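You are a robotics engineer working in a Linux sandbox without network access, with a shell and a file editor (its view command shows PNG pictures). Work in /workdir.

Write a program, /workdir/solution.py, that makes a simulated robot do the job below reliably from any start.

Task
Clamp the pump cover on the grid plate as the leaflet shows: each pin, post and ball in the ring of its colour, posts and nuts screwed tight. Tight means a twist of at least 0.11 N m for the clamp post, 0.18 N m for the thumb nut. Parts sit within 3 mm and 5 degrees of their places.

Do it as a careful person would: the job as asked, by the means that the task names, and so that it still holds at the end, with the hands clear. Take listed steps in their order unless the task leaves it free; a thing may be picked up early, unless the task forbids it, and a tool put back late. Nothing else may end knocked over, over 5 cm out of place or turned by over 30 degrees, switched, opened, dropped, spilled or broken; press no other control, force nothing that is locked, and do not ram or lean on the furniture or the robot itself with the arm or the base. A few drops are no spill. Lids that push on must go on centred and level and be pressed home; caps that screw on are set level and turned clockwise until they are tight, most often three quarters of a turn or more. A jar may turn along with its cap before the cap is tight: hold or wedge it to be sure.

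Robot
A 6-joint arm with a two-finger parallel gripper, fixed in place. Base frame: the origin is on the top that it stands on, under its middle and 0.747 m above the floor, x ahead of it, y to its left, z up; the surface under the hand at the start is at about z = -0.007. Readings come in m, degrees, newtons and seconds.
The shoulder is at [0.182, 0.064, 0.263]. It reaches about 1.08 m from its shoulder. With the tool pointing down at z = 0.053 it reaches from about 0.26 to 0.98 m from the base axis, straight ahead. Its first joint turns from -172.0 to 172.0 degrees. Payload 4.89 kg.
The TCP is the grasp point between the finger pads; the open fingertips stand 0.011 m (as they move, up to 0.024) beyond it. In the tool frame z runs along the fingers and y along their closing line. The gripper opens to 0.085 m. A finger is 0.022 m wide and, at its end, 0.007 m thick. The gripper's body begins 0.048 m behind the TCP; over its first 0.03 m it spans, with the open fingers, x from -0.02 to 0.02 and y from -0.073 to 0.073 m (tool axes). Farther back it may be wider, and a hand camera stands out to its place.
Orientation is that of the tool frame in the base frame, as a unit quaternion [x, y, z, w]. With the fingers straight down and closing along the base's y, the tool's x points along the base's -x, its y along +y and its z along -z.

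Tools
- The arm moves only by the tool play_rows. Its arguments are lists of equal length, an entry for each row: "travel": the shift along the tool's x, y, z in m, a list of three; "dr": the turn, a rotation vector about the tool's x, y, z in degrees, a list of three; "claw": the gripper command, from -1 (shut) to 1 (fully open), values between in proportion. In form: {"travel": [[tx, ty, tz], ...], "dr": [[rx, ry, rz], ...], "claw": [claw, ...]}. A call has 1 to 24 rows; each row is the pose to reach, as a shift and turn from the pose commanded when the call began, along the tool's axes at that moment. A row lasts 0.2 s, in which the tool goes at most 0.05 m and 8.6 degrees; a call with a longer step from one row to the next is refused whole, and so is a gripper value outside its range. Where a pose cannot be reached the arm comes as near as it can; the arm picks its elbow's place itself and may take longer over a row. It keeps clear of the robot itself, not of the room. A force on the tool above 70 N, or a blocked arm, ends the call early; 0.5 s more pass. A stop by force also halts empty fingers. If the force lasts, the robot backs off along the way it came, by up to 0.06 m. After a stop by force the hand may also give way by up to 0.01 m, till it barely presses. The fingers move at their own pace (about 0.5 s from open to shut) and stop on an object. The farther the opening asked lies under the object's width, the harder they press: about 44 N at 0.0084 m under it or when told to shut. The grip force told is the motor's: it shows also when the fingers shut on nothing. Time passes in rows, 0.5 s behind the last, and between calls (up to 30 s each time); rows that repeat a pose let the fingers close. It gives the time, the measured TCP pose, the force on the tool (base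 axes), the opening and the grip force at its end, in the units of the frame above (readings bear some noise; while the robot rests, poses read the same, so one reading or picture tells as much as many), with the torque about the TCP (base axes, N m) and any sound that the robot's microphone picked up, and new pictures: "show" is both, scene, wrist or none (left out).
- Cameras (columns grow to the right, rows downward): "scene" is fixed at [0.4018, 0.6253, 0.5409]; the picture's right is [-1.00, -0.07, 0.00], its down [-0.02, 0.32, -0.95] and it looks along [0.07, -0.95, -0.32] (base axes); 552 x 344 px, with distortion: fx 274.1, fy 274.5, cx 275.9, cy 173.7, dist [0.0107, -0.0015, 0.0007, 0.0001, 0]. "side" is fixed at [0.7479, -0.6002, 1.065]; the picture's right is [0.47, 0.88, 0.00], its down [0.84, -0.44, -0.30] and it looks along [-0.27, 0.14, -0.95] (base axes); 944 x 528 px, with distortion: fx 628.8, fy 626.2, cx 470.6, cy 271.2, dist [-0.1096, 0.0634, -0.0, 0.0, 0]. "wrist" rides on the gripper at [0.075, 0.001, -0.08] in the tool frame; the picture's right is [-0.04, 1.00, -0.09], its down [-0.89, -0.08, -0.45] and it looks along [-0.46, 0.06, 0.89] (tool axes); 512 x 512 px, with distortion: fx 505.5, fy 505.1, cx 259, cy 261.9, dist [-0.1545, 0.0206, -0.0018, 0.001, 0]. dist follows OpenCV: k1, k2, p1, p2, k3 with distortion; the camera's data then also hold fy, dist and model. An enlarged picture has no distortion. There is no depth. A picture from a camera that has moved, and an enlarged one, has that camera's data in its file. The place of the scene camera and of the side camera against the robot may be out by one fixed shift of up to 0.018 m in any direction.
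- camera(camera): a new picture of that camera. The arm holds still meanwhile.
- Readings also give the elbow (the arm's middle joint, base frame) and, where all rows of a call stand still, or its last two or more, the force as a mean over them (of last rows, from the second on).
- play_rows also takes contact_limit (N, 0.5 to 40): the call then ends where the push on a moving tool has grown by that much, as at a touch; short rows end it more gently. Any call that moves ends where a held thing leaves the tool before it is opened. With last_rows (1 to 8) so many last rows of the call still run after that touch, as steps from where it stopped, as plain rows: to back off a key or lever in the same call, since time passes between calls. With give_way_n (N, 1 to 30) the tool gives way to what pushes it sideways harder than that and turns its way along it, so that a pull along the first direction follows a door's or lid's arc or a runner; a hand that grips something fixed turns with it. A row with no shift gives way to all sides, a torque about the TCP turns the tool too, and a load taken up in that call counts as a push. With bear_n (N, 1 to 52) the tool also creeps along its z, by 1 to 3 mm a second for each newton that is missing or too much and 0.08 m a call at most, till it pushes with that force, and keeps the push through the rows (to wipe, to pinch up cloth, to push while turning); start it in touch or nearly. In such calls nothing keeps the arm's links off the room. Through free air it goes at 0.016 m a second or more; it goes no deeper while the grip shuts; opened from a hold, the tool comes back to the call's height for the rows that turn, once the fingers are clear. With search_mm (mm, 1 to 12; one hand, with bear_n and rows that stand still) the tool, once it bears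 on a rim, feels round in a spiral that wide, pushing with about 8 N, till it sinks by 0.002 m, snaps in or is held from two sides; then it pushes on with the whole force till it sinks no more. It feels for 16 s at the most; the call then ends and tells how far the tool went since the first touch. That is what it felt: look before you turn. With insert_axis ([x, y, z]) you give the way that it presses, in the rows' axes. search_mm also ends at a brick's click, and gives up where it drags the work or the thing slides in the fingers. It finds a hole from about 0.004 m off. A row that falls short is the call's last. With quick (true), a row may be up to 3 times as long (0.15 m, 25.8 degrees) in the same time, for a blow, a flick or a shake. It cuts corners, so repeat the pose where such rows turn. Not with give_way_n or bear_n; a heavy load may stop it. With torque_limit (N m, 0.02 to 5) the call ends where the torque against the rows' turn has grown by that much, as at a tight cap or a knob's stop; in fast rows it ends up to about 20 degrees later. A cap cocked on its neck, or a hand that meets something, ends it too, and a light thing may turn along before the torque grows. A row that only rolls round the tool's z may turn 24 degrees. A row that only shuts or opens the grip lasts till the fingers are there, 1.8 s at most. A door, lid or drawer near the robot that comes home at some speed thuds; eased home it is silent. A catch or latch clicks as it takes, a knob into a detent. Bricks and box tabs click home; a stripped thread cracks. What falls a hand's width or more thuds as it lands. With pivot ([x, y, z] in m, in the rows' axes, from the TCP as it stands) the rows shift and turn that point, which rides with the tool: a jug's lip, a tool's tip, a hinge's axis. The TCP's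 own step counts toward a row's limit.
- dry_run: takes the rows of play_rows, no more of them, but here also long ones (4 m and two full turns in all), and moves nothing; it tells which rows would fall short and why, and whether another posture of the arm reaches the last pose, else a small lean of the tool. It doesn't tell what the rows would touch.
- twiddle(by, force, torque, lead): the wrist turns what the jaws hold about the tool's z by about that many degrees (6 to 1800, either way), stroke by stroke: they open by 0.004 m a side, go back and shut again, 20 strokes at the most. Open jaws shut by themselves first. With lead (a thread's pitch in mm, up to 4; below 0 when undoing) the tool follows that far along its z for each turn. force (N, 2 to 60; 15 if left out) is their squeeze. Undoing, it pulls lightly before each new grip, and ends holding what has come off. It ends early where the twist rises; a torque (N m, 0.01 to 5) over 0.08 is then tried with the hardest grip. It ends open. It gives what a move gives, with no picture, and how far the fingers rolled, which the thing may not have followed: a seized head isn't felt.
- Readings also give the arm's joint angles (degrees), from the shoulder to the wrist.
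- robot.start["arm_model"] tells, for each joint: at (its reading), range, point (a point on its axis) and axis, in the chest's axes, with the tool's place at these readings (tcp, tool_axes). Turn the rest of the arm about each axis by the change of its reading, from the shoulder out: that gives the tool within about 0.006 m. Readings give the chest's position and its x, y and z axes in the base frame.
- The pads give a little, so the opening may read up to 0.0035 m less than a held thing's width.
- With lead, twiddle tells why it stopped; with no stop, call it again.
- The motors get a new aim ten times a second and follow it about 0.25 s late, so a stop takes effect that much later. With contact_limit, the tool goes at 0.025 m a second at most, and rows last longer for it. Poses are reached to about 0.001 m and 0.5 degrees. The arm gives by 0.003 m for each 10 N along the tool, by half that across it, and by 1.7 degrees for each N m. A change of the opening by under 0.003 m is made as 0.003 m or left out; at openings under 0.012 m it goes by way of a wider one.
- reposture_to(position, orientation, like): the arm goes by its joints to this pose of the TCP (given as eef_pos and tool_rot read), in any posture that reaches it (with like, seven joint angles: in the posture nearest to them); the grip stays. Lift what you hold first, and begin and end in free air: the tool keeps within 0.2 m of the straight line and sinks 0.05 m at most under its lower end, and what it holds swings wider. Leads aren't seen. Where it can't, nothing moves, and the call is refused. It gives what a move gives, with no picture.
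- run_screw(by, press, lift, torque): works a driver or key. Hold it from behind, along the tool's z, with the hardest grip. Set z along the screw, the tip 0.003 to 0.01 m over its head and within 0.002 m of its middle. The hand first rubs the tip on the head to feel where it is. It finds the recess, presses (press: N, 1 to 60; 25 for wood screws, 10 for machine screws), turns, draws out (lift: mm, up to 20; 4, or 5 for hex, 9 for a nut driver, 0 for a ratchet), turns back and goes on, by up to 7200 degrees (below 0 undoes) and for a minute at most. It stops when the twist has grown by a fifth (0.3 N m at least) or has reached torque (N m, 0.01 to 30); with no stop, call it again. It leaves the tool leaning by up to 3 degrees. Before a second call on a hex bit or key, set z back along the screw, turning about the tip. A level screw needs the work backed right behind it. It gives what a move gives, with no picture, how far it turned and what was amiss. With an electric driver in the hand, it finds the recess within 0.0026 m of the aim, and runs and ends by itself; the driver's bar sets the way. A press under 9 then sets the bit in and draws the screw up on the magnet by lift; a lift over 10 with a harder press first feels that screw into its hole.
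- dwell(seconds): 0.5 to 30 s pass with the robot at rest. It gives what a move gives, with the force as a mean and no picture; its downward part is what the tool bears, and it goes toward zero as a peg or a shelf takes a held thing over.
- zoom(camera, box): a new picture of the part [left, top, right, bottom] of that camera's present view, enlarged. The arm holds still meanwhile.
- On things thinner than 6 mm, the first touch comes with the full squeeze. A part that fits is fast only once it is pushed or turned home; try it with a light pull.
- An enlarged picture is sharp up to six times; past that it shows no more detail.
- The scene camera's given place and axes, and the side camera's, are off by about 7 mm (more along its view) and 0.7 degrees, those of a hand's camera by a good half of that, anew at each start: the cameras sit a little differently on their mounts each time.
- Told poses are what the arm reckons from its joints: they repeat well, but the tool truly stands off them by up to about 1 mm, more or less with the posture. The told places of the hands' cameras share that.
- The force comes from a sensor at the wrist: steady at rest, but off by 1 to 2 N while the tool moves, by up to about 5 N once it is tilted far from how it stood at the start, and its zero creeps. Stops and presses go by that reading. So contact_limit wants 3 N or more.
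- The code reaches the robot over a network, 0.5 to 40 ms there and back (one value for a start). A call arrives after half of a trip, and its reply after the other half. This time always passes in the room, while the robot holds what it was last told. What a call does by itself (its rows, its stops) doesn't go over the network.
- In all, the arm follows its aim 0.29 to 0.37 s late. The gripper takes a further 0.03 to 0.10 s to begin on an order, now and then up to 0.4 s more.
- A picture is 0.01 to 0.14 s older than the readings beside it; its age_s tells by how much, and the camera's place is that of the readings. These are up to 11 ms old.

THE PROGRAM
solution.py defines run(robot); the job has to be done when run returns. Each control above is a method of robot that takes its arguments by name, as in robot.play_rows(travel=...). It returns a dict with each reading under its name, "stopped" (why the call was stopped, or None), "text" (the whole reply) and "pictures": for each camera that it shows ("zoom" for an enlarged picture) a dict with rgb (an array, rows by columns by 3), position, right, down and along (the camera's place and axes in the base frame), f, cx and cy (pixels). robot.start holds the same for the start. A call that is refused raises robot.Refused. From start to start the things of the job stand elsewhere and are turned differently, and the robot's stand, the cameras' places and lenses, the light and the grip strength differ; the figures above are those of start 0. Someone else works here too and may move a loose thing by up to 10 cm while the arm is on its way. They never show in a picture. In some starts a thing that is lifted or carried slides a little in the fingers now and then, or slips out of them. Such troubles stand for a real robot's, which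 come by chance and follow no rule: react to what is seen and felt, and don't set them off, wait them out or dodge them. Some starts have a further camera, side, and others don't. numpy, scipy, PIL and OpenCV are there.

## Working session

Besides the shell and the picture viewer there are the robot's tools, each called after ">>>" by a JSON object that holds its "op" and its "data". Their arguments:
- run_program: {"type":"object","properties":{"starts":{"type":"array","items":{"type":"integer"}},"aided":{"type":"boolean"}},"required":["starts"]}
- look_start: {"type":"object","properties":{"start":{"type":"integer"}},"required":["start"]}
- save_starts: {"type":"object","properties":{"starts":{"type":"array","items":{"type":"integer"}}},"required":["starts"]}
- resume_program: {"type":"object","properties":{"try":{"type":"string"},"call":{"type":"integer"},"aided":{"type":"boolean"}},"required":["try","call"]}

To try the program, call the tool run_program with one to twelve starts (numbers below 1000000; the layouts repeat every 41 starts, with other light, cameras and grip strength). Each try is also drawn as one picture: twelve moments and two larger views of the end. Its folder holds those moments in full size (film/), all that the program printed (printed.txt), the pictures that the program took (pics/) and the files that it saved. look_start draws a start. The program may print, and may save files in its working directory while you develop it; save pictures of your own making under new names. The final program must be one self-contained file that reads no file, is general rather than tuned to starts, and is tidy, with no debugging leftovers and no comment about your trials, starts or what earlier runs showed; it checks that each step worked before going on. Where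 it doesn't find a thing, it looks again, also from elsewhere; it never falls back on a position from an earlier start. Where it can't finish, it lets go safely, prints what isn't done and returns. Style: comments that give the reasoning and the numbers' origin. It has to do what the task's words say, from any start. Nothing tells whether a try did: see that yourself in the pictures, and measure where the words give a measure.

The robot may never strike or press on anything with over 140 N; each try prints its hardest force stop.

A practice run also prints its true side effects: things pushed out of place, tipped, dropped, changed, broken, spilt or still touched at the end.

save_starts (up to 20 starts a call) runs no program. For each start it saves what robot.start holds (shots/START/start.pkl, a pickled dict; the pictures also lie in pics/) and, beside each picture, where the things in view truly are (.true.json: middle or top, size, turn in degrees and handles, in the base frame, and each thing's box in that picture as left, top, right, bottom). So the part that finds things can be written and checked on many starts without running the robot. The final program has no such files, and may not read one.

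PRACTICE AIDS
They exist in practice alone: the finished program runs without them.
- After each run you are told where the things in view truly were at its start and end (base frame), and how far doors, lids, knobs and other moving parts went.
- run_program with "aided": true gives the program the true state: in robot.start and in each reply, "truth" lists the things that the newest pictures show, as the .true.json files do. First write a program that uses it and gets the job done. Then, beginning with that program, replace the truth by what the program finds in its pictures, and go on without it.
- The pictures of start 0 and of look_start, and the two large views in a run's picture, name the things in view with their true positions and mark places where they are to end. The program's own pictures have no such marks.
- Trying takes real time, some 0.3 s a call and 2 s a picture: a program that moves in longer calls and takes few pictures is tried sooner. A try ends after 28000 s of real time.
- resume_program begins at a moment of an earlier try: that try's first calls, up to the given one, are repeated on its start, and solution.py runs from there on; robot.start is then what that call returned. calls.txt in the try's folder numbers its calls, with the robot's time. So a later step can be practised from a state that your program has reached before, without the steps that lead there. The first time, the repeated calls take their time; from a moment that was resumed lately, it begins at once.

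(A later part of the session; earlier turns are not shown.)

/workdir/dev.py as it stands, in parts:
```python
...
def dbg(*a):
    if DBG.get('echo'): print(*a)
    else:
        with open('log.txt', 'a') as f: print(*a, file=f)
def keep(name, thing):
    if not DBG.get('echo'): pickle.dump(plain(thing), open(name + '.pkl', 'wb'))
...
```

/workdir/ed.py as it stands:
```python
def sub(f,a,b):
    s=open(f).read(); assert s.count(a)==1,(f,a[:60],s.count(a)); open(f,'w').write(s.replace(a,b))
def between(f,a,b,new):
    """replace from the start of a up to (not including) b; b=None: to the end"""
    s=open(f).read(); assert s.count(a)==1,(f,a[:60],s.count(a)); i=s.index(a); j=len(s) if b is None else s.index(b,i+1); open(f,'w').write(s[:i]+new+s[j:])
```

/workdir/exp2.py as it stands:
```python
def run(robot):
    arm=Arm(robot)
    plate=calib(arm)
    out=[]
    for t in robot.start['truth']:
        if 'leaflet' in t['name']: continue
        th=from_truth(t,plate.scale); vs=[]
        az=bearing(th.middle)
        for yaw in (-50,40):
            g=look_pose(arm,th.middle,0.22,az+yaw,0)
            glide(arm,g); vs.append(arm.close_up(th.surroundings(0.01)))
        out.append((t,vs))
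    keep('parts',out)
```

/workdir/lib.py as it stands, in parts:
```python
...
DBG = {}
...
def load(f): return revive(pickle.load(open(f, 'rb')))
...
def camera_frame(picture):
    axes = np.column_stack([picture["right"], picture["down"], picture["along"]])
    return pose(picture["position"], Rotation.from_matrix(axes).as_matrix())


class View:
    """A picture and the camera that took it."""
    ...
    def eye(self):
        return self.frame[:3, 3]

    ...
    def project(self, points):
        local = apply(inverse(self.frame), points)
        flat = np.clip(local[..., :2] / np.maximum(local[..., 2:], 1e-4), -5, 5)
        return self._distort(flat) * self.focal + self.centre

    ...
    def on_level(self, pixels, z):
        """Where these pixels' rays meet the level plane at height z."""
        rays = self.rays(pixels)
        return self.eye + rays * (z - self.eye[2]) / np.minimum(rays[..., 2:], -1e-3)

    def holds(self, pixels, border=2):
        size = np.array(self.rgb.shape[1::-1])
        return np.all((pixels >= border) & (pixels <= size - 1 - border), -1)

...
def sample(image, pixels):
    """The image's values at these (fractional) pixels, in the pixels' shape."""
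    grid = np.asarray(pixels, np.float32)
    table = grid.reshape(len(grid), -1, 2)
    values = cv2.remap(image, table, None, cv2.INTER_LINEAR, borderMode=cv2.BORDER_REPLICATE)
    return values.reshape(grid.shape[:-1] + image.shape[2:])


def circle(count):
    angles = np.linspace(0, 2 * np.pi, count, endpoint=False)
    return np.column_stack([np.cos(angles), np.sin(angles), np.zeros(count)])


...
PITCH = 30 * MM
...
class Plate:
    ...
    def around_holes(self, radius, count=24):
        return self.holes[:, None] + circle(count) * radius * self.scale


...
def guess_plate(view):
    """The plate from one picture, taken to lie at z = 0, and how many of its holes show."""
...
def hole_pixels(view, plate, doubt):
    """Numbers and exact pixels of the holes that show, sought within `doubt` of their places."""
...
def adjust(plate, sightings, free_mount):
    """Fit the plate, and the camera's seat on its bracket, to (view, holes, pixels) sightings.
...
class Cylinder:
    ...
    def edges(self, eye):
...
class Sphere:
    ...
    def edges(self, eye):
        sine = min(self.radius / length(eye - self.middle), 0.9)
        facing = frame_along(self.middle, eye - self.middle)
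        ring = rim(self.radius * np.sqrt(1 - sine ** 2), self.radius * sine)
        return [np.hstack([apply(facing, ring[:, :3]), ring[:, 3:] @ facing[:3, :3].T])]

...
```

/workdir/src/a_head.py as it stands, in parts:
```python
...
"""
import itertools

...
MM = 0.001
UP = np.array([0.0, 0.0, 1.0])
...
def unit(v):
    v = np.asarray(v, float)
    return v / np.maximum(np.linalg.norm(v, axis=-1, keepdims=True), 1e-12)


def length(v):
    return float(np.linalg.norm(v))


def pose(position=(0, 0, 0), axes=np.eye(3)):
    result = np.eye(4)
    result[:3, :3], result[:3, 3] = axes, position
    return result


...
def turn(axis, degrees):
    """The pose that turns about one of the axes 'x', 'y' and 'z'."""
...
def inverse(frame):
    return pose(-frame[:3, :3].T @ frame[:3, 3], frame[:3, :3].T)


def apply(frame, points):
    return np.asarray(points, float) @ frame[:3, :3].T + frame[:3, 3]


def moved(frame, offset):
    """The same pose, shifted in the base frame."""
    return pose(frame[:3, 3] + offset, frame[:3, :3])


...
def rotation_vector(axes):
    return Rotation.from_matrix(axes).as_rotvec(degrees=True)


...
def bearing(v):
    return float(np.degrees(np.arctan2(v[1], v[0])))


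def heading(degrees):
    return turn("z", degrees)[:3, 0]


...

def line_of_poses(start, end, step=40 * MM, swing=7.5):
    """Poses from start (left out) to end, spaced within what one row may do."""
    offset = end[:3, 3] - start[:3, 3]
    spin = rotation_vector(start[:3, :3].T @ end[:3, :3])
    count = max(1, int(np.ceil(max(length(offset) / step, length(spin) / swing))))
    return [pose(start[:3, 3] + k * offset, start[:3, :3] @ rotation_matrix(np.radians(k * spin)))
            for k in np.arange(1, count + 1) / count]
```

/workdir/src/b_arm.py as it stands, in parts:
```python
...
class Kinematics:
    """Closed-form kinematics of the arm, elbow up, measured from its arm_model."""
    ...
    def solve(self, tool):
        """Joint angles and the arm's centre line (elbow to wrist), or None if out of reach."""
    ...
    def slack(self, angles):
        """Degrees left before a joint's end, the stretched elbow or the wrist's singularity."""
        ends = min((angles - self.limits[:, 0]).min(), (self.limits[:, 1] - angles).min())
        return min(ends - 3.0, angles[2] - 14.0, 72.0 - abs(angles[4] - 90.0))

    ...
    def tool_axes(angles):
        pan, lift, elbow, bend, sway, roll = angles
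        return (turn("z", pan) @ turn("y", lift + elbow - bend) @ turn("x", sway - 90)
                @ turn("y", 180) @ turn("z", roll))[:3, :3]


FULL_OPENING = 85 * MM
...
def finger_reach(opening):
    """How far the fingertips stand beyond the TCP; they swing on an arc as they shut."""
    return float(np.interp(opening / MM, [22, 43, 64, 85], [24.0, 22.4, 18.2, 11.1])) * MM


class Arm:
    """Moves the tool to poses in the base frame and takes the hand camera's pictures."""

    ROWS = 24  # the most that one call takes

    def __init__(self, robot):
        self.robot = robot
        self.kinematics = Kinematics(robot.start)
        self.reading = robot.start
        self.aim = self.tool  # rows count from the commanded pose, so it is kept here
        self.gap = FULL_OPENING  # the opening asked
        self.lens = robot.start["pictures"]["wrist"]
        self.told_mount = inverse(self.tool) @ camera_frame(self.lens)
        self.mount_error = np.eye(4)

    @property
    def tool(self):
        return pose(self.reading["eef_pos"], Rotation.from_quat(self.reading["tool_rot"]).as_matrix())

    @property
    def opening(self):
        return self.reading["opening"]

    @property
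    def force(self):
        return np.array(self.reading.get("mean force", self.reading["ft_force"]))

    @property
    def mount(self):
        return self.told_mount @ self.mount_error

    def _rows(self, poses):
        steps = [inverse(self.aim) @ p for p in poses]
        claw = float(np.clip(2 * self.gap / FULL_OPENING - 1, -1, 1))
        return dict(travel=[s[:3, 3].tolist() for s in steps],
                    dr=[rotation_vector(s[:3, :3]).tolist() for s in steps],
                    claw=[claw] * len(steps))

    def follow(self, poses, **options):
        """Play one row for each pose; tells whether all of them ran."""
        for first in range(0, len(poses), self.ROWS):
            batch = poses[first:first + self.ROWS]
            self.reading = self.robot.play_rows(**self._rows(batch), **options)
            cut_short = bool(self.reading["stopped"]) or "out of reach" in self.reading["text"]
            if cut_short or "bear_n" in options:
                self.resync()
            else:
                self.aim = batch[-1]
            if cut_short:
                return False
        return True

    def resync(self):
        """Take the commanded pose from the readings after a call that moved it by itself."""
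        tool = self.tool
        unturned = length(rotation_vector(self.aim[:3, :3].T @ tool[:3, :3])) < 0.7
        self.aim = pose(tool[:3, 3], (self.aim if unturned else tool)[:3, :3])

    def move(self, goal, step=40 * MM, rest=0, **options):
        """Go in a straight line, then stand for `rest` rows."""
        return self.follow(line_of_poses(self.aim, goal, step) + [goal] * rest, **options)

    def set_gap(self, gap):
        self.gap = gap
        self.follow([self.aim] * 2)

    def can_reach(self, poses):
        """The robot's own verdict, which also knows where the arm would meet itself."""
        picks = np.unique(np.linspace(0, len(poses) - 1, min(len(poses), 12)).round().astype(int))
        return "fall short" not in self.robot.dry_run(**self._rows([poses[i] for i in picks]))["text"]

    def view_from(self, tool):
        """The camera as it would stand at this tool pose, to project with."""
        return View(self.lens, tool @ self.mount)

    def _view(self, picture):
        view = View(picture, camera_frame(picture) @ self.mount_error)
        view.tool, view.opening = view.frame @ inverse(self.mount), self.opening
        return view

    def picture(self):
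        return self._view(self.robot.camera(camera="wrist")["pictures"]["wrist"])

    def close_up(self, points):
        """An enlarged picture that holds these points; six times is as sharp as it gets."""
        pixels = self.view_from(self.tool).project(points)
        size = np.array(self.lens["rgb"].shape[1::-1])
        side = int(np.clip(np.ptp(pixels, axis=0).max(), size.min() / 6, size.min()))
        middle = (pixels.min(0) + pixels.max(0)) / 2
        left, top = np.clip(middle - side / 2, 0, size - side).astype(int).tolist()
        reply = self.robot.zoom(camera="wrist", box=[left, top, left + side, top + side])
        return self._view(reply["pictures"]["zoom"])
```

View /workdir/view/a.png

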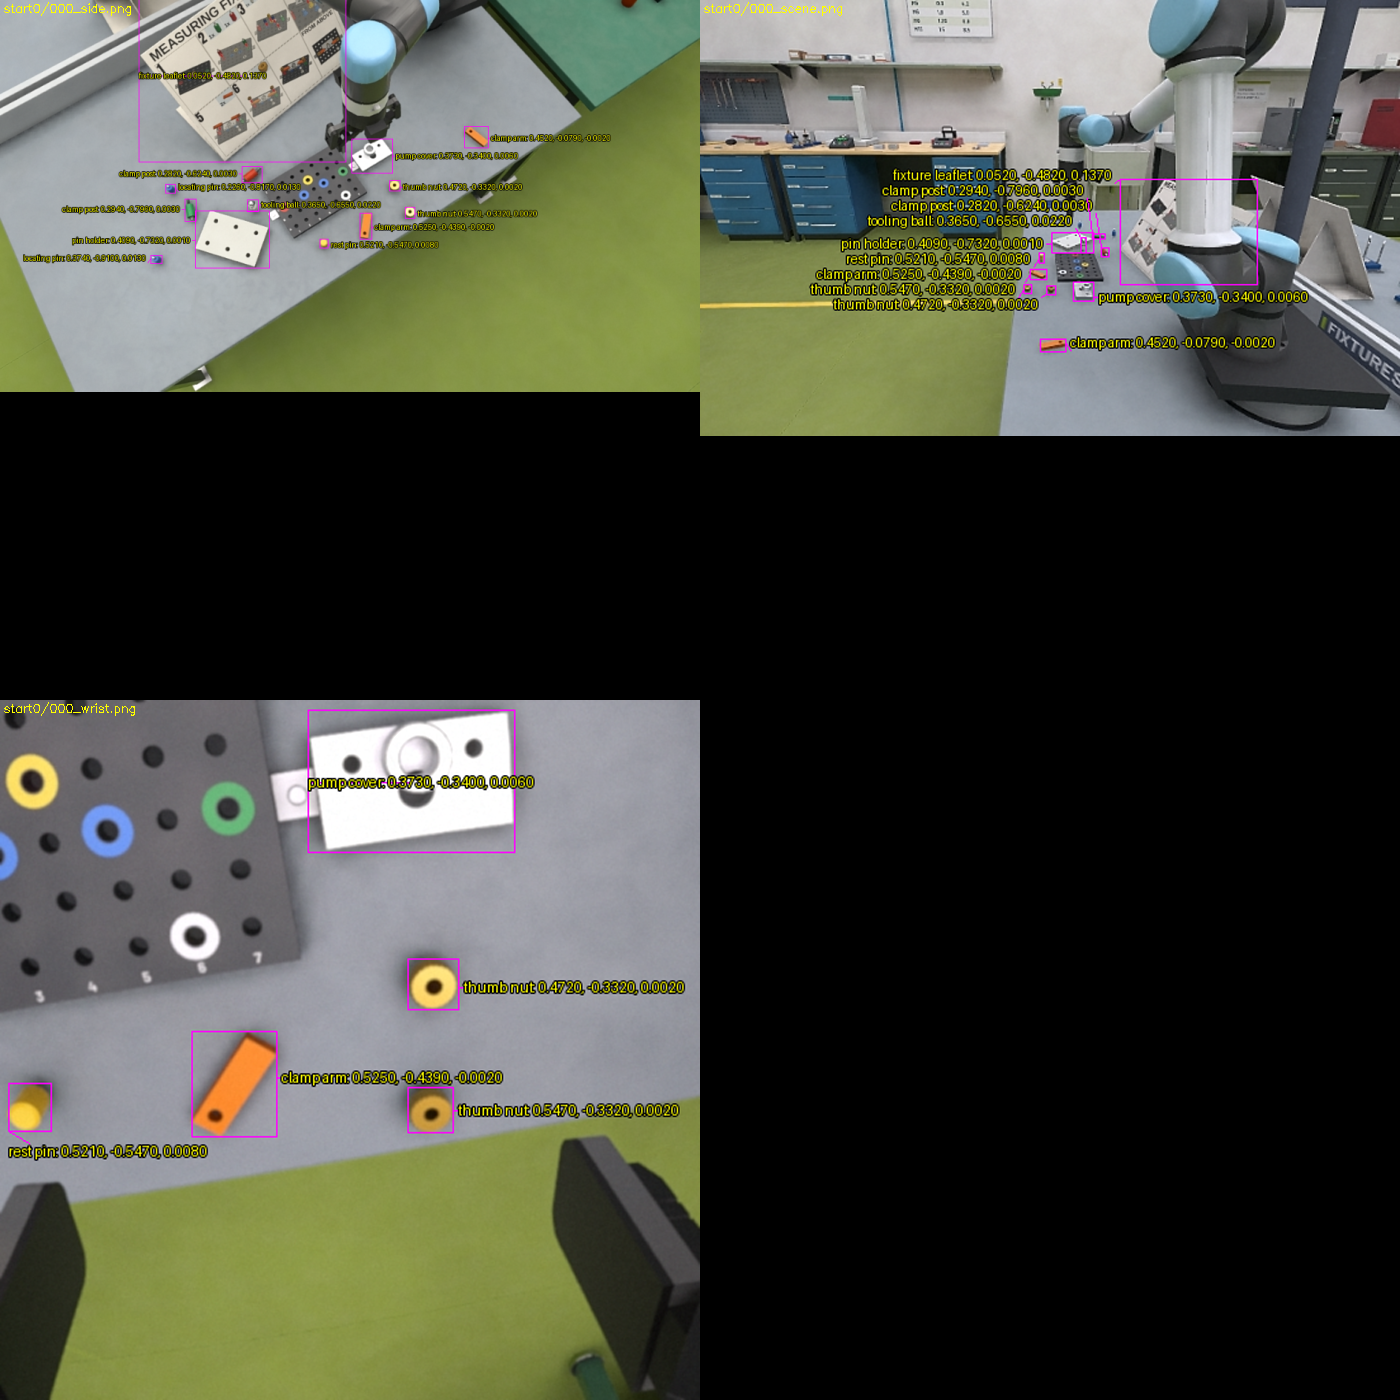

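```bash
cd /workdir && mkdir -p old && cp -r src old/src_v1 && mv exp1.py exp2.py exp3.py exp4.py exp0.py t?.py ex_lib.py old/ && python3 - <<'E'
from ed import *
between('src/b_arm.py','class Arm:',None,'''class Arm:
    """Moves the tool to poses in the base frame and takes the hand camera's pictures."""

    ROWS = 24  # the most that one call takes

    def __init__(self, robot):
        self.robot = robot
        self.kinematics = Kinematics(robot.start)
        self.reading = robot.start
        self.gap = FULL_OPENING  # the opening asked
        self.lens = robot.start["pictures"]["wrist"]
        self.told_mount = inverse(self.tool) @ camera_frame(self.lens)
        self.mount_error = np.eye(4)

    @property
    def tool(self):
        return pose(self.reading["eef_pos"], Rotation.from_quat(self.reading["tool_rot"]).as_matrix())

    @property
    def opening(self):
        return self.reading["opening"]

    @property
    def force(self):
        return np.array(self.reading.get("mean force", self.reading["ft_force"]))

    @property
    def mount(self):
        return self.told_mount @ self.mount_error

    def _rows(self, origin, poses):
        steps = [inverse(origin) @ p for p in poses]
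        claw = float(np.clip(2 * self.gap / FULL_OPENING - 1, -1, 1))
        return dict(travel=[s[:3, 3].tolist() for s in steps],
                    dr=[rotation_vector(s[:3, :3]).tolist() for s in steps],
                    claw=[claw] * len(steps))

    def follow(self, poses, **options):
        """Play one row for each pose; tells whether all of them ran.

        The rows count from the measured pose, so each move makes up for what the last one missed.
        """
        origin = self.tool
        for first in range(0, len(poses), self.ROWS):
            batch = poses[first:first + self.ROWS]
            self.reading = self.robot.play_rows(**self._rows(origin, batch), **options)
            trace(self.reading, options)  #DEV
            if self.reading["stopped"] or "out of reach" in self.reading["text"]:
                return False
            origin = batch[-1]
        return True

    def move(self, goal, step=40 * MM, rest=0, **options):
        """Go in a straight line, then stand for `rest` rows."""
        return self.follow(line_of_poses(self.tool, goal, step) + [goal] * rest, **options)

    def stand(self, rows=2, **options):
        return self.follow([self.tool] * rows, **options)

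    def set_gap(self, gap):
        self.gap = gap
        self.stand()

    def can_follow(self, poses):
        """The robot's own verdict, which also knows where the arm would meet itself."""
        picks = np.linspace(len(poses) - 1, 0, min(len(poses), 12)).round().astype(int)[::-1]
        reply = self.robot.dry_run(**self._rows(self.tool, [poses[i] for i in picks]))
        if "fall short" in reply["text"]: dbg('dry', reply["text"][:300])  #DEV
        return "fall short" not in reply["text"]

    def view_from(self, tool):
        """The camera as it would stand at this tool pose, to project with."""
        return View(self.lens, tool @ self.mount)

    def _view(self, picture):
        view = View(picture, camera_frame(picture) @ self.mount_error)
        view.tool, view.opening = view.frame @ inverse(self.mount), self.opening
        return view

    def picture(self):
        return self._view(self.robot.camera(camera="wrist")["pictures"]["wrist"])

    def close_up(self, points):
        """An enlarged picture that holds these points; six times is as sharp as it gets."""
        pixels = self.view_from(self.tool).project(points)
        size = np.array(self.lens["rgb"].shape[1::-1])
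        side = int(np.clip(np.ptp(pixels, axis=0).max(), size.min() / 6, size.min()))
        middle = (pixels.min(0) + pixels.max(0)) / 2
        left, top = np.clip(middle - side / 2, 0, size - side).astype(int).tolist()
        reply = self.robot.zoom(camera="wrist", box=[left, top, left + side, top + side])
        return self._view(reply["pictures"]["zoom"])
''')
sub('src/a_head.py','''def line_of_poses(''','''def raised(frame, height):
    return moved(frame, height * UP)


def line_of_poses(''')
E
cat >> dev.py <<'E'
def trace(r, options={}):
    odd = [l for l in r['text'].split('\n') if not l.startswith(('chest', 'elbow', 'joint', 'tool_rot', 'time', 'eef', 'ft_', 'grasp', 'opening', 'mean force'))]
    odd = ' | '.join(odd).replace("the force on the tool changed by as much as was asked; the commanded pose now lies on the row's line, as far along as the tool got", 'CONTACT').replace('; the commanded pose is now the measured one', '')
    if odd or options: dbg(f"    [{r['time_s']:.0f}s]", {k: v for k, v in options.items() if k != 'insert_axis'}, np.round(np.array(r['eef_pos']) * 1000, 1), 'F', r.get('mean force', r['ft_force']), 'op', r['opening'], odd)
E
cat > src/g_room.py <<'E'
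# ---------------------------------------------------------------- free space
# Obstacles are convex fences of planes, and the arm is a cloud of balls.

def fence(points, yaw=0.0, slope=45.0, margin=0.0):
    """Planes round the points, as rows of normal and offset.

    No plane faces down, so a hand that is clear of a fence can always leave straight up.
    """
    level = apply(turn("z", yaw), circle(12))
    normals = np.vstack([level, level * np.cos(np.radians(slope)) + UP * np.sin(np.radians(slope)), UP])
    return np.column_stack([normals, (points @ normals.T).max(0) + margin])


def fences_of(thing, margin=0.0):
    clouds = [np.vstack([edge for eye in 1000 * np.eye(3) for edge in solid.edges(eye)])
              for solid in thing.solids]
    return [fence(apply(thing.frame, cloud[:, :3] * MM * thing.scale), bearing(thing.frame[:3, 1]),
                  margin=margin) for cloud in clouds]


def clearance(balls, fences):
    """The least room between the balls (x, y, z, radius) and the fences."""
    beyond = balls[:, :3] @ fences[..., :3].reshape(-1, 3).T - fences[..., 3].ravel()
    return float((beyond.reshape(len(balls), len(fences), -1).max(2).min(1) - balls[:, 3]).min())


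def box_points(xs, ys, zs, spacing=np.inf):
    sides = [np.linspace(low, high, 2 + int((high - low) / spacing)) for low, high in (xs, ys, zs)]
    return np.stack(np.meshgrid(*sides), -1).reshape(-1, 3)


def as_balls(points, radius=0.0):
    return np.column_stack([points, np.full(len(points), radius)])


@functools.lru_cache(maxsize=None)
def hand_balls(opening):
    """The hand in the tool frame; its outline was measured, in mm, on the fixed cameras' pictures."""
    half, tip = opening / 2 / MM, finger_reach(opening) / MM
    finger = np.vstack([
        as_balls(box_points((-11, 11), (half, half + 7), (tip - 3, tip), 4)),
        as_balls(box_points((-11, 11), (half, half + 13), (tip - 38, tip - 6), 7)),
        *[as_balls(np.linspace((x, half + 17, tip - 50), (x, 58, -68), 4), 16) for x in (-6, 6)]])
    body = [(0, y, z, 24) for y in (-26, 0, 26) for z in (-72, -95)]
    body += [(0, 0, z, 48) for z in (-135, -170, -205)]
    body += [(80, 0, -100, 32), (50, 0, -110, 26), (-38, 0, -103, 32)]  # camera, bracket, plug
    return np.vstack([finger, finger * [1, -1, 1, 1], body]) * MM


LINK_RADIUS = 65 * MM  # the joints' housings
PEDESTAL = box_points((-0.115, 0.155), (-0.205, 0.205), (0.0, 0.10))  # the slab that carries the arm
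HIGH = 0.38  # a tool height that clears the leaflet's stand, about 0.3 tall, before it is mapped
TRAVEL_ROOM = 12 * MM  # the arm cuts corners at speed


class Space:
    """Tells where the arm has room, and finds ways between poses."""

    def __init__(self, kinematics, table, fences):
        self.kinematics = kinematics
        self.fences = np.array([fence(box_points((-2, 2), (-2, 2), (table, table))), fence(PEDESTAL), *fences])

    def room(self, tool, opening, load=None):
        """Clearance of arm, hand and load (points in the tool frame); -inf if out of reach."""
        posture = self.kinematics.solve(tool)
        if posture is None or self.kinematics.slack(posture[0]) < 0:
            return -np.inf
        hand = hand_balls(round(opening, 3))
        if load is not None:
            hand = np.vstack([hand, as_balls(load)])
        links = np.linspace(posture[1][:-1], posture[1][1:], 7).reshape(-1, 3)
        balls = np.column_stack([apply(tool, hand[:, :3]), hand[:, 3]])
        return clearance(np.vstack([balls, as_balls(links, LINK_RADIUS)]), self.fences)

    def glide(self, start, end, bulge):
        """Poses along a line or a bow; the hand turns as its joints do, so that none runs out."""
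        postures = [self.kinematics.solve(tool) for tool in (start, end)]
        if any(posture is None for posture in postures):
            return None
        first, last = (posture[0] for posture in postures)
        offset = end[:3, 3] - start[:3, 3]
        aside = bulge * unit(np.cross(UP, offset))
        poses = [start]
        for k in np.linspace(0, 1, 2 + int(max(length(offset) / (35 * MM), abs(last - first)[3:].max() / 7)))[1:]:
            poses += line_of_poses(poses[-1], pose(start[:3, 3] + k * offset + np.sin(np.pi * k) * aside,
                                                   self.kinematics.tool_axes(first + k * (last - first))))
        return poses

    def route(self, start, goal, opening, load=None):
        """Up, across and down again, no higher than needed: what slips out should not fall far."""
        for height, bulge in itertools.product(np.arange(0.04, 0.5, 0.015), (0.0, 0.06, -0.06)):
            over_start, over_goal = (raised(tool, max(0.0, height - tool[2, 3])) for tool in (start, goal))
            across = self.glide(over_start, over_goal, bulge)
            if across and all(self.room(tool, opening, load) > TRAVEL_ROOM for tool in [over_goal] + across):
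                return line_of_poses(start, over_start, 20 * MM) + across + line_of_poses(over_goal, goal, 20 * MM)
        return None
E
sed -i 's/^import itertools$/import functools\nimport itertools/' src/a_head.py
cat > exp5.py <<'E'
def down(p, yaw, lean=0):
    return pose(p) @ turn('z', yaw) @ turn('y', 180 + lean)
def vantage(arm,space,target,side,height=HIGH,lean0=0,pixel=(256,230)):
    for dy,lean in sorted(itertools.product(range(-90,91,15),range(-30,31,10)),key=lambda c:abs(c[0])/20+abs(c[1])/10):
        R=down(height*UP,bearing(target)+side+dy,lean+lean0)
        g=moved(R,target-arm.view_from(R).on_level(pixel,target[2]))
        if np.hypot(*(g[:2,3]-arm.kinematics.shoulder[:2]))<0.24 or space.room(g,FULL_OPENING)<TRAVEL_ROOM: continue
        r=space.route(arm.tool,g,FULL_OPENING)
        if r:
            ok=arm.follow(r+[g]*2); dbg('vantage',target,dy,lean,ok,(arm.tool-g)[:3,3]*1000); return True
    dbg('no vantage',target)
def run(robot):
    arm=Arm(robot); space=Space(arm.kinematics,0.0,[])
    arm.move(raised(arm.tool,max(0,HIGH-arm.tool[2,3])))
    T={}
    def note(r):
        for t in r.get('truth',[]): T[(t['name'],tuple(np.round(t['centre'],2)))]=t
    note(robot.start)
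    cam=robot.camera
    def pic():
        r=cam(camera='wrist'); note(r); return arm._view(r['pictures']['wrist'])
    scan=[]
    for az in (-25,-55,5,35,-85):
        vantage(arm,space,heading(az)*0.6,0)
        v=pic(); scan.append(v)
        plate,n=guess_plate(v); dbg(az,n)
        if n>=30: break
    vantage(arm,space,plate.middle,0,lean0=10)
    v=arm.close_up(plate.around_holes(0.03).reshape(-1,3)); scan.append(v)
    ring=lambda i,j: np.median(sample(v.rgb,v.project(apply(plate.frame,np.array([i,j,0])*PITCH*plate.scale+circle(24)*0.008))),axis=0).sum()
    if ring(0,1)<ring(0,-1): plate.frame=plate.frame@turn('z',180)
    wide=[]
    for y,xs in ((-0.12,(-.4,-.2,0,.2,.4)),(0.14,(.4,.2,0,-.2,-.4))):
        for x in xs:
            if vantage(arm,space,apply(plate.frame,(x,y,0)),0): wide.append(pic())
    leaf=[]
    for x in (-.2,-.07,.07,.2):
        t=apply(plate.frame,(x,0.33,0.15))
        if vantage(arm,space,t,bearing(plate.frame[:3,1])-bearing(t),lean0=-30): leaf.append(pic())
    S=[];cal=[]
    for h,side,lean in [(0.2,0,20),(0.18,0,-15),(0.16,70,0),(0.16,-70,0),(0.3,150,0),(0.1,0,0)]:
        vantage(arm,space,plate.middle,side,h,lean,(256,200))
        v=arm.close_up(plate.around_holes(0.015).reshape(-1,3)); cal.append(v)
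        S.append((v,*hole_pixels(v,plate,12*MM)))
        if len(S) in (2,6): plate,mount,miss=adjust(plate,S,True)
    dbg('calib',plate.middle,plate.scale,miss)
    arm.mount_error=mount
    for v in scan+wide+leaf+cal: v.frame=v.frame@mount
    close=[]
    rng=np.random.default_rng(1)
    for t in sorted(T.values(),key=lambda t:np.hypot(*t['centre'][:2])):
        if 'leaflet' in t['name']: continue
        c=np.array(t['centre'])+rng.normal(0,0.003,3); r={'pin holder':0.11,'pump cover':0.075}.get(t['name'],0.055)
        vs=[]
        for side in (-50,50):
            if vantage(arm,space,c,side): vs.append(arm.close_up(c+r*circle(12)))
        close.append((t,vs))
    keep('data',dict(scan=scan,wide=wide,leaf=leaf,cal=cal,plate=plate,mount=mount,close=close,truth=list(T.values())))
E
python3 build.py exp5.py
```

```text
(no output)
```

>>> {"op": "run_program", "data": {"starts": [41,43,48], "aided": true}}

```text
start 41: the program ran to its end; ended at 227 s after 105 calls; force stops 0; side effects: none; picture: runs/014_start41/film.png
truly, at the start (base frame, m): locating pin middle [0.374, -0.91, 0.013], turned -160.0 degrees; locating pin middle [0.226, -0.817, 0.013], turned 81.0 degrees; rest pin middle [0.521, -0.547, 0.008], turned -175.0 degrees; tooling ball middle [0.365, -0.655, 0.022], turned 4.0 degrees; pump cover middle [0.373, -0.34, 0.006], turned -85.0 degrees; clamp arm middle [0.525, -0.439, -0.002], turned 144.0 degrees; clamp arm middle [0.452, -0.079, -0.002], turned 20.0 degrees; clamp post middle [0.282, -0.624, 0.003], turned 103.0 degrees; thumb nut middle [0.547, -0.332, 0.002], turned -32.0 degrees; clamp post middle [0.294, -0.796, 0.003], turned 170.0 degrees; thumb nut middle [0.472, -0.332, 0.002], turned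 -59.0 degrees; fixture leaflet middle [0.052, -0.482, 0.137], turned 106.0 degrees; pin holder middle [0.409, -0.732, 0.001], turned 46.0 degrees
truly, at the end (base frame, m): locating pin middle [0.374, -0.91, 0.013], turned -160.0 degrees; locating pin middle [0.226, -0.817, 0.013], turned 81.0 degrees; rest pin middle [0.521, -0.547, 0.008], turned -175.0 degrees; tooling ball middle [0.365, -0.655, 0.022], turned 4.0 degrees; pump cover middle [0.373, -0.34, 0.006], turned -85.0 degrees; clamp arm middle [0.525, -0.439, -0.002], turned 144.0 degrees; clamp arm middle [0.452, -0.079, -0.002], turned 20.0 degrees; clamp post middle [0.282, -0.624, 0.003], turned 103.0 degrees; thumb nut middle [0.547, -0.332, 0.002], turned -32.0 degrees; clamp post middle [0.294, -0.796, 0.003], turned 170.0 degrees; thumb nut middle [0.472, -0.332, 0.002], turned -59.0 degrees; pin holder middle [0.409, -0.732, 0.001], turned 46.0 degrees

start 43: the program ran to its end; ended at 234 s after 104 calls; force stops 0; side effects: none; picture: runs/014_start43/film.png
truly, at the start (base frame, m): locating pin middle [0.23, -0.46, 0.012], turned 104.0 degrees; locating pin middle [0.263, -0.591, 0.0], turned -58.0 degrees; rest pin middle [0.469, -0.342, 0.007], turned -103.0 degrees; tooling ball middle [0.428, -0.314, 0.021], turned -42.0 degrees; pump cover middle [0.484, -0.523, 0.005], turned 92.0 degrees; clamp arm middle [0.544, -0.723, -0.004], turned -19.0 degrees; clamp arm middle [0.412, -0.82, -0.004], turned 3.0 degrees; clamp post middle [0.121, -0.237, 0.002], turned -109.0 degrees; thumb nut middle [0.465, -0.704, 0.0], turned 88.0 degrees; clamp post middle [0.292, -0.113, 0.002], turned -172.0 degrees; thumb nut middle [0.389, -0.596, 0.0], turned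 17.0 degrees
truly, at the end (base frame, m): locating pin middle [0.23, -0.46, 0.012], turned 104.0 degrees; locating pin middle [0.263, -0.591, 0.0], turned -58.0 degrees; rest pin middle [0.469, -0.342, 0.007], turned -103.0 degrees; tooling ball middle [0.428, -0.314, 0.021], turned -42.0 degrees; pump cover middle [0.484, -0.523, 0.005], turned 92.0 degrees; clamp arm middle [0.544, -0.723, -0.004], turned -19.0 degrees; clamp arm middle [0.412, -0.82, -0.004], turned 3.0 degrees; clamp post middle [0.121, -0.237, 0.002], turned -109.0 degrees; thumb nut middle [0.465, -0.704, 0.0], turned 88.0 degrees; clamp post middle [0.292, -0.113, 0.002], turned -172.0 degrees; thumb nut middle [0.389, -0.596, 0.0], turned 17.0 degrees

start 48: the program ran to its end; ended at 216 s after 99 calls; force stops 0; side effects: none; picture: runs/014_start48/film.png
truly, at the start (base frame, m): locating pin middle [0.534, -0.203, 0.019], turned -170.0 degrees; locating pin middle [0.367, -0.422, 0.019], turned 136.0 degrees; rest pin middle [0.456, -0.231, 0.014], turned -138.0 degrees; tooling ball middle [0.414, -0.294, 0.015], turned -76.0 degrees; pump cover middle [0.688, -0.487, 0.012], turned -131.0 degrees; clamp arm middle [0.875, -0.49, 0.003], turned -151.0 degrees; clamp arm middle [0.554, -0.248, 0.003], turned -144.0 degrees; clamp post middle [0.373, -0.201, 0.009], turned 31.0 degrees; thumb nut middle [0.83, -0.382, 0.007], turned 24.0 degrees; clamp post middle [0.32, -0.459, 0.009], turned 83.0 degrees; thumb nut middle [0.623, -0.192, 0.007], turned -43.0 degrees; fixture leaflet middle [0.501, -0.024, 0.129], turned 8.0 degrees
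truly, at the end (base frame, m): locating pin middle [0.534, -0.203, 0.019], turned -170.0 degrees; locating pin middle [0.367, -0.422, 0.019], turned 136.0 degrees; rest pin middle [0.456, -0.231, 0.014], turned -138.0 degrees; tooling ball middle [0.414, -0.294, 0.015], turned -76.0 degrees; pump cover middle [0.688, -0.487, 0.012], turned -131.0 degrees; clamp arm middle [0.875, -0.49, 0.003], turned -151.0 degrees; clamp arm middle [0.554, -0.248, 0.003], turned -144.0 degrees; clamp post middle [0.373, -0.201, 0.009], turned 31.0 degrees; thumb nut middle [0.83, -0.382, 0.007], turned 24.0 degrees; clamp post middle [0.32, -0.459, 0.009], turned 83.0 degrees; thumb nut middle [0.623, -0.192, 0.007], turned -43.0 degrees
```

```bash
cd /workdir && cat runs/014_start43/log.txt | cut -c1-200 | head -70; cat > ut.py <<'E'
from lib import *
DBG['echo']=1
def sheet(ims,cols,size,out='view/a.png',labels=None):
    rows=(len(ims)+cols-1)//cols; S=np.zeros((rows*size,cols*size,3),np.uint8)
    for i,im in enumerate(ims):
        k=size/max(im.shape[:2]); im=cv2.resize(im,None,fx=k,fy=k,interpolation=cv2.INTER_AREA)[:size,:size]
        if im.ndim==2: im=np.dstack([im]*3)
        im=np.ascontiguousarray(im)
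        if labels:
            cv2.putText(im,str(labels[i]),(2,12),0,0.42,(0,0,0),3); cv2.putText(im,str(labels[i]),(2,12),0,0.42,(0,255,255),1)
        S[i//cols*size:i//cols*size+im.shape[0],i%cols*size:i%cols*size+im.shape[1]]=im
    cv2.imwrite(out,S)
bgr=lambda v: np.ascontiguousarray(v.rgb[...,::-1]).copy()
E
python3 - <<'E'
from ut import *
D=load('runs/014_start43/data.pkl')
sheet([bgr(v) for v in D['scan'][-2:]+D['wide']+D['leaf']],4,360)
E
```

```text
vantage [ 0.5438 -0.2536  0.    ] 0 0 True [-0.3287 -0.1648 -0.7   ]
-25 21
vantage [ 0.3441 -0.4915  0.    ] 0 0 True [-0.7486  0.0677  0.8   ]
-55 35
vantage [ 0.3258 -0.4488  0.    ] 0 0 True [ 0.5501 -0.371  -0.4   ]
    [17s] {} [ 79.1 102.6 380.7] F [0.3, -0.4, 0.6] op 0.0852 out of reach, approached as far as the arm can: row 23 (row 23: the arm would meet the robot's body; short by 0.027 m and 3.0 degrees) | t
vantage [ 0.0205 -0.1639  0.    ] 0 -30 False [  72.9636 -151.0253    0.7   ]
vantage [ 0.1213 -0.3366  0.    ] -15 0 True [ 0.8791  0.5088 -1.7   ]
vantage [ 0.2222 -0.5093  0.    ] 0 0 True [ 0.6174 -0.034   0.1   ]
vantage [ 0.323 -0.682  0.   ] 0 0 True [-0.6735 -0.2811 -0.4   ]
vantage [ 0.4238 -0.8547  0.    ] 0 0 True [ 0.6321  0.2978 -0.6   ]
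vantage [ 0.6484 -0.7237  0.    ] 0 0 True [-0.9272  0.8478 -0.2   ]
vantage [ 0.5475 -0.5509  0.    ] 0 0 True [ 0.2965 -0.7297 -0.7   ]
vantage [ 0.4467 -0.3782  0.    ] 0 0 True [-0.1017  0.5008 -1.    ]
vantage [ 0.3459 -0.2055  0.    ] 0 0 True [-0.0721 -0.1694  0.6   ]
vantage [ 0.245  -0.0328  0.    ] 0 30 True [-0.2725  0.0337  0.2   ]
vantage [ 0.5099 -0.1097  0.15  ] 0 0 True [ 0.0059  0.5878 -0.6   ]
vantage [ 0.5755 -0.222   0.15  ] 0 0 True [-0.2347 -0.8428 -0.6   ]
vantage [ 0.6461 -0.3429  0.15  ] 0 0 True [-0.517   0.2627  0.8   ]
vantage [ 0.7116 -0.4552  0.15  ] 0 0 True [ 0.2423 -0.0679  0.2   ]
vantage [ 0.3258 -0.4488  0.    ] 0 0 True [-0.0995 -1.3036 -0.3   ]
vantage [ 0.3258 -0.4488  0.    ] 0 0 True [0.7827 0.927  0.1   ]
vantage [ 0.3292 -0.446   0.0048] 0 0 True [ 0.1292 -0.1218  0.2   ]
vantage [ 0.3292 -0.446   0.0048] 0 0 True [ 0.234   0.0457 -0.2   ]
vantage [ 0.3292 -0.446   0.0048] -15 0 True [-0.4694  0.1676  0.2   ]
vantage [ 0.3292 -0.446   0.0048] 0 0 True [-0.3392  0.0147 -0.4   ]
calib [ 0.3299 -0.4451  0.0051] 0.9738914112389738 1.6038911727451685e-05
vantage [ 0.122  -0.2345  0.003 ] -30 0 True [2.0726 1.3658 0.5   ]
vantage [ 0.122  -0.2345  0.003 ] 30 0 True [ 0.2631 -0.3053 -0.7   ]
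vantage [ 0.2101 -0.1923  0.0013] -30 0 True [-0.965   1.7572 -0.9   ]
vantage [ 0.2101 -0.1923  0.0013] 30 0 True [-0.3463  1.4857  0.1   ]
vantage [ 0.2904 -0.1113  0.0031] -15 0 True [ 0.5062 -0.8751 -0.    ]
vantage [ 0.2904 -0.1113  0.0031] 30 0 True [0.0035 0.3079 0.6   ]
vantage [ 0.2309 -0.4599  0.0136] 0 0 True [ 0.7268  0.3233 -0.3   ]
vantage [ 0.2309 -0.4599  0.0136] 0 0 True [-0.1311 -0.2218  0.4   ]
vantage [ 0.4258 -0.3145  0.0196] 0 0 True [-0.8673  1.5472 -1.4   ]
vantage [ 0.4258 -0.3145  0.0196] 0 0 True [-0.2862  0.3451  0.2   ]
vantage [ 0.4708 -0.3419  0.0061] 0 0 True [ 0.0076  0.2159 -0.5   ]
vantage [ 0.4708 -0.3419  0.0061] 0 0 True [-0.1565  0.403   0.3   ]
vantage [ 0.2607 -0.5918  0.    ] 0 0 True [ 0.372  -0.3803 -0.4   ]
vantage [ 0.2607 -0.5918  0.    ] 0 0 True [0.2811 0.9322 0.3   ]
vantage [ 0.3882 -0.5921  0.003 ] 0 0 True [-0.3976 -0.5801 -1.3   ]
vantage [ 0.3882 -0.5921  0.003 ] 0 0 True [ 0.388   0.3639 -0.4   ]
vantage [ 0.4759 -0.5287  0.0045] 0 0 True [-0.3991 -0.8854 -0.1   ]
vantage [ 0.4759 -0.5287  0.0045] 0 0 True [-0.4694  1.0964 -0.5   ]
vantage [ 0.4637 -0.7034  0.0007] 0 0 True [0.704  1.1136 0.3   ]
vantage [ 0.4637 -0.7034  0.0007] 0 0 True [ 0.1835 -1.149  -0.8   ]
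vantage [ 0.5504 -0.7263 -0.0051] 0 0 True [-0.2569  1.1067  0.8   ]
vantage [ 0.5504 -0.7263 -0.0051] 0 0 True [-0.0029 -0.5277  0.1   ]
vantage [ 0.4181 -0.8181 -0.002 ] 15 0 True [-0.3844  0.0356 -0.5   ]
vantage [ 0.4181 -0.8181 -0.002 ] 0 0 True [-0.0924  1.0468  0.2   ]
```

View /workdir/view/a.png

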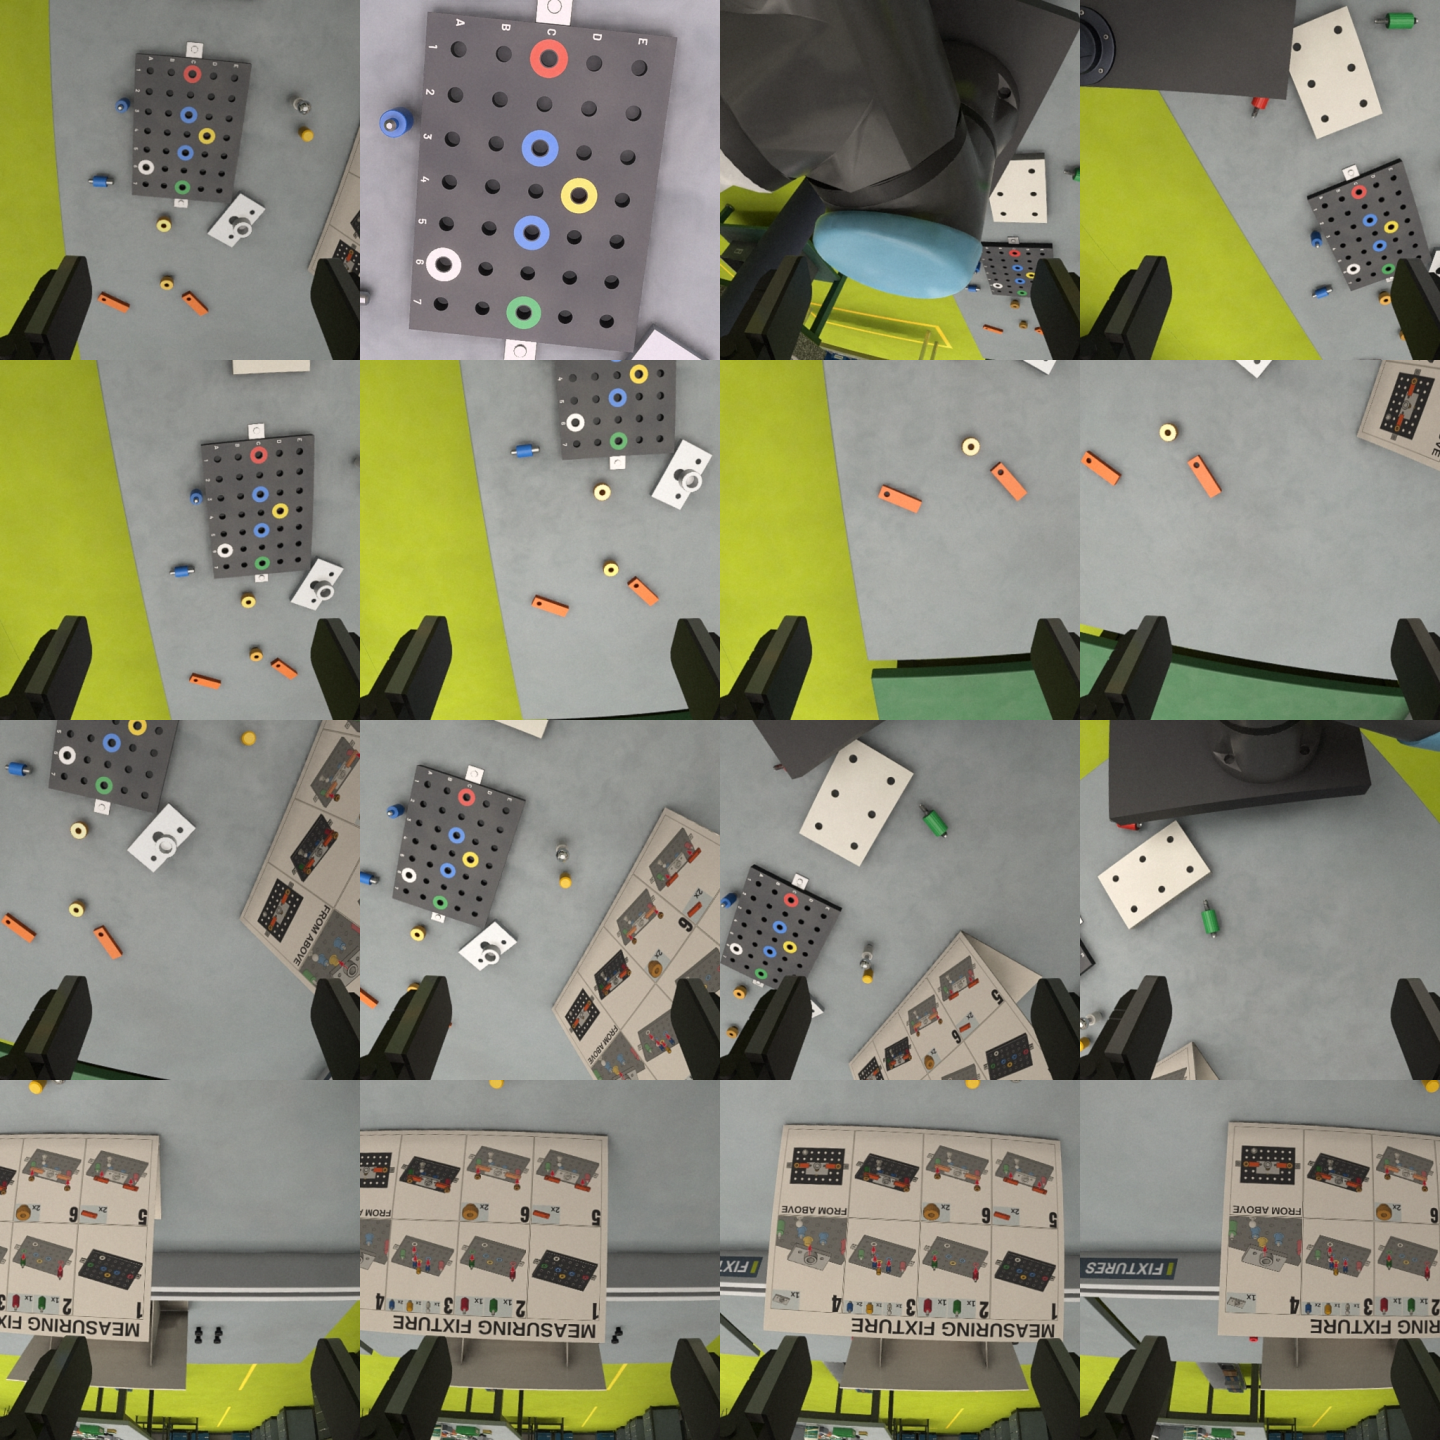

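```bash
cd /workdir && python3 - <<'E'
from ut import *
D=load('runs/014_start43/data.pkl')
ims=[]
vs=[D['wide'][1],D['wide'][8],D['wide'][9]]+D['close'][0][1]+D['close'][1][1][:1]
for v in vs:
    im=cv2.resize(bgr(v),None,fx=1,fy=1)
    for z,c in ((0.10,(255,0,255)),(0.075,(0,255,255))):
        P=np.array([(-0.115,-0.205,z),(0.155,-0.205,z),(0.155,0.205,z),(-0.115,0.205,z)])
        for a,b in zip(P,np.roll(P,1,0)):
            for u in v.project(np.linspace(a,b,80)):
                if v.holds(u): cv2.circle(im,tuple(u.astype(int).tolist()),1,c,-1)
    ims.append(im); print(v.eye,v.rgb.shape)
sheet(ims,3,512)
E
```

```text
[ 0.1324 -0.1452  0.4616] (512, 512, 3)
[ 0.1961 -0.0859  0.4632] (512, 512, 3)
[ 0.3143 -0.0153  0.4939] (512, 512, 3)
[ 0.2885 -0.1344  0.4625] (512, 512, 3)
[-0.0658 -0.2718  0.4616] (512, 512, 3)
[ 0.3291 -0.0405  0.4617] (512, 512, 3)
```

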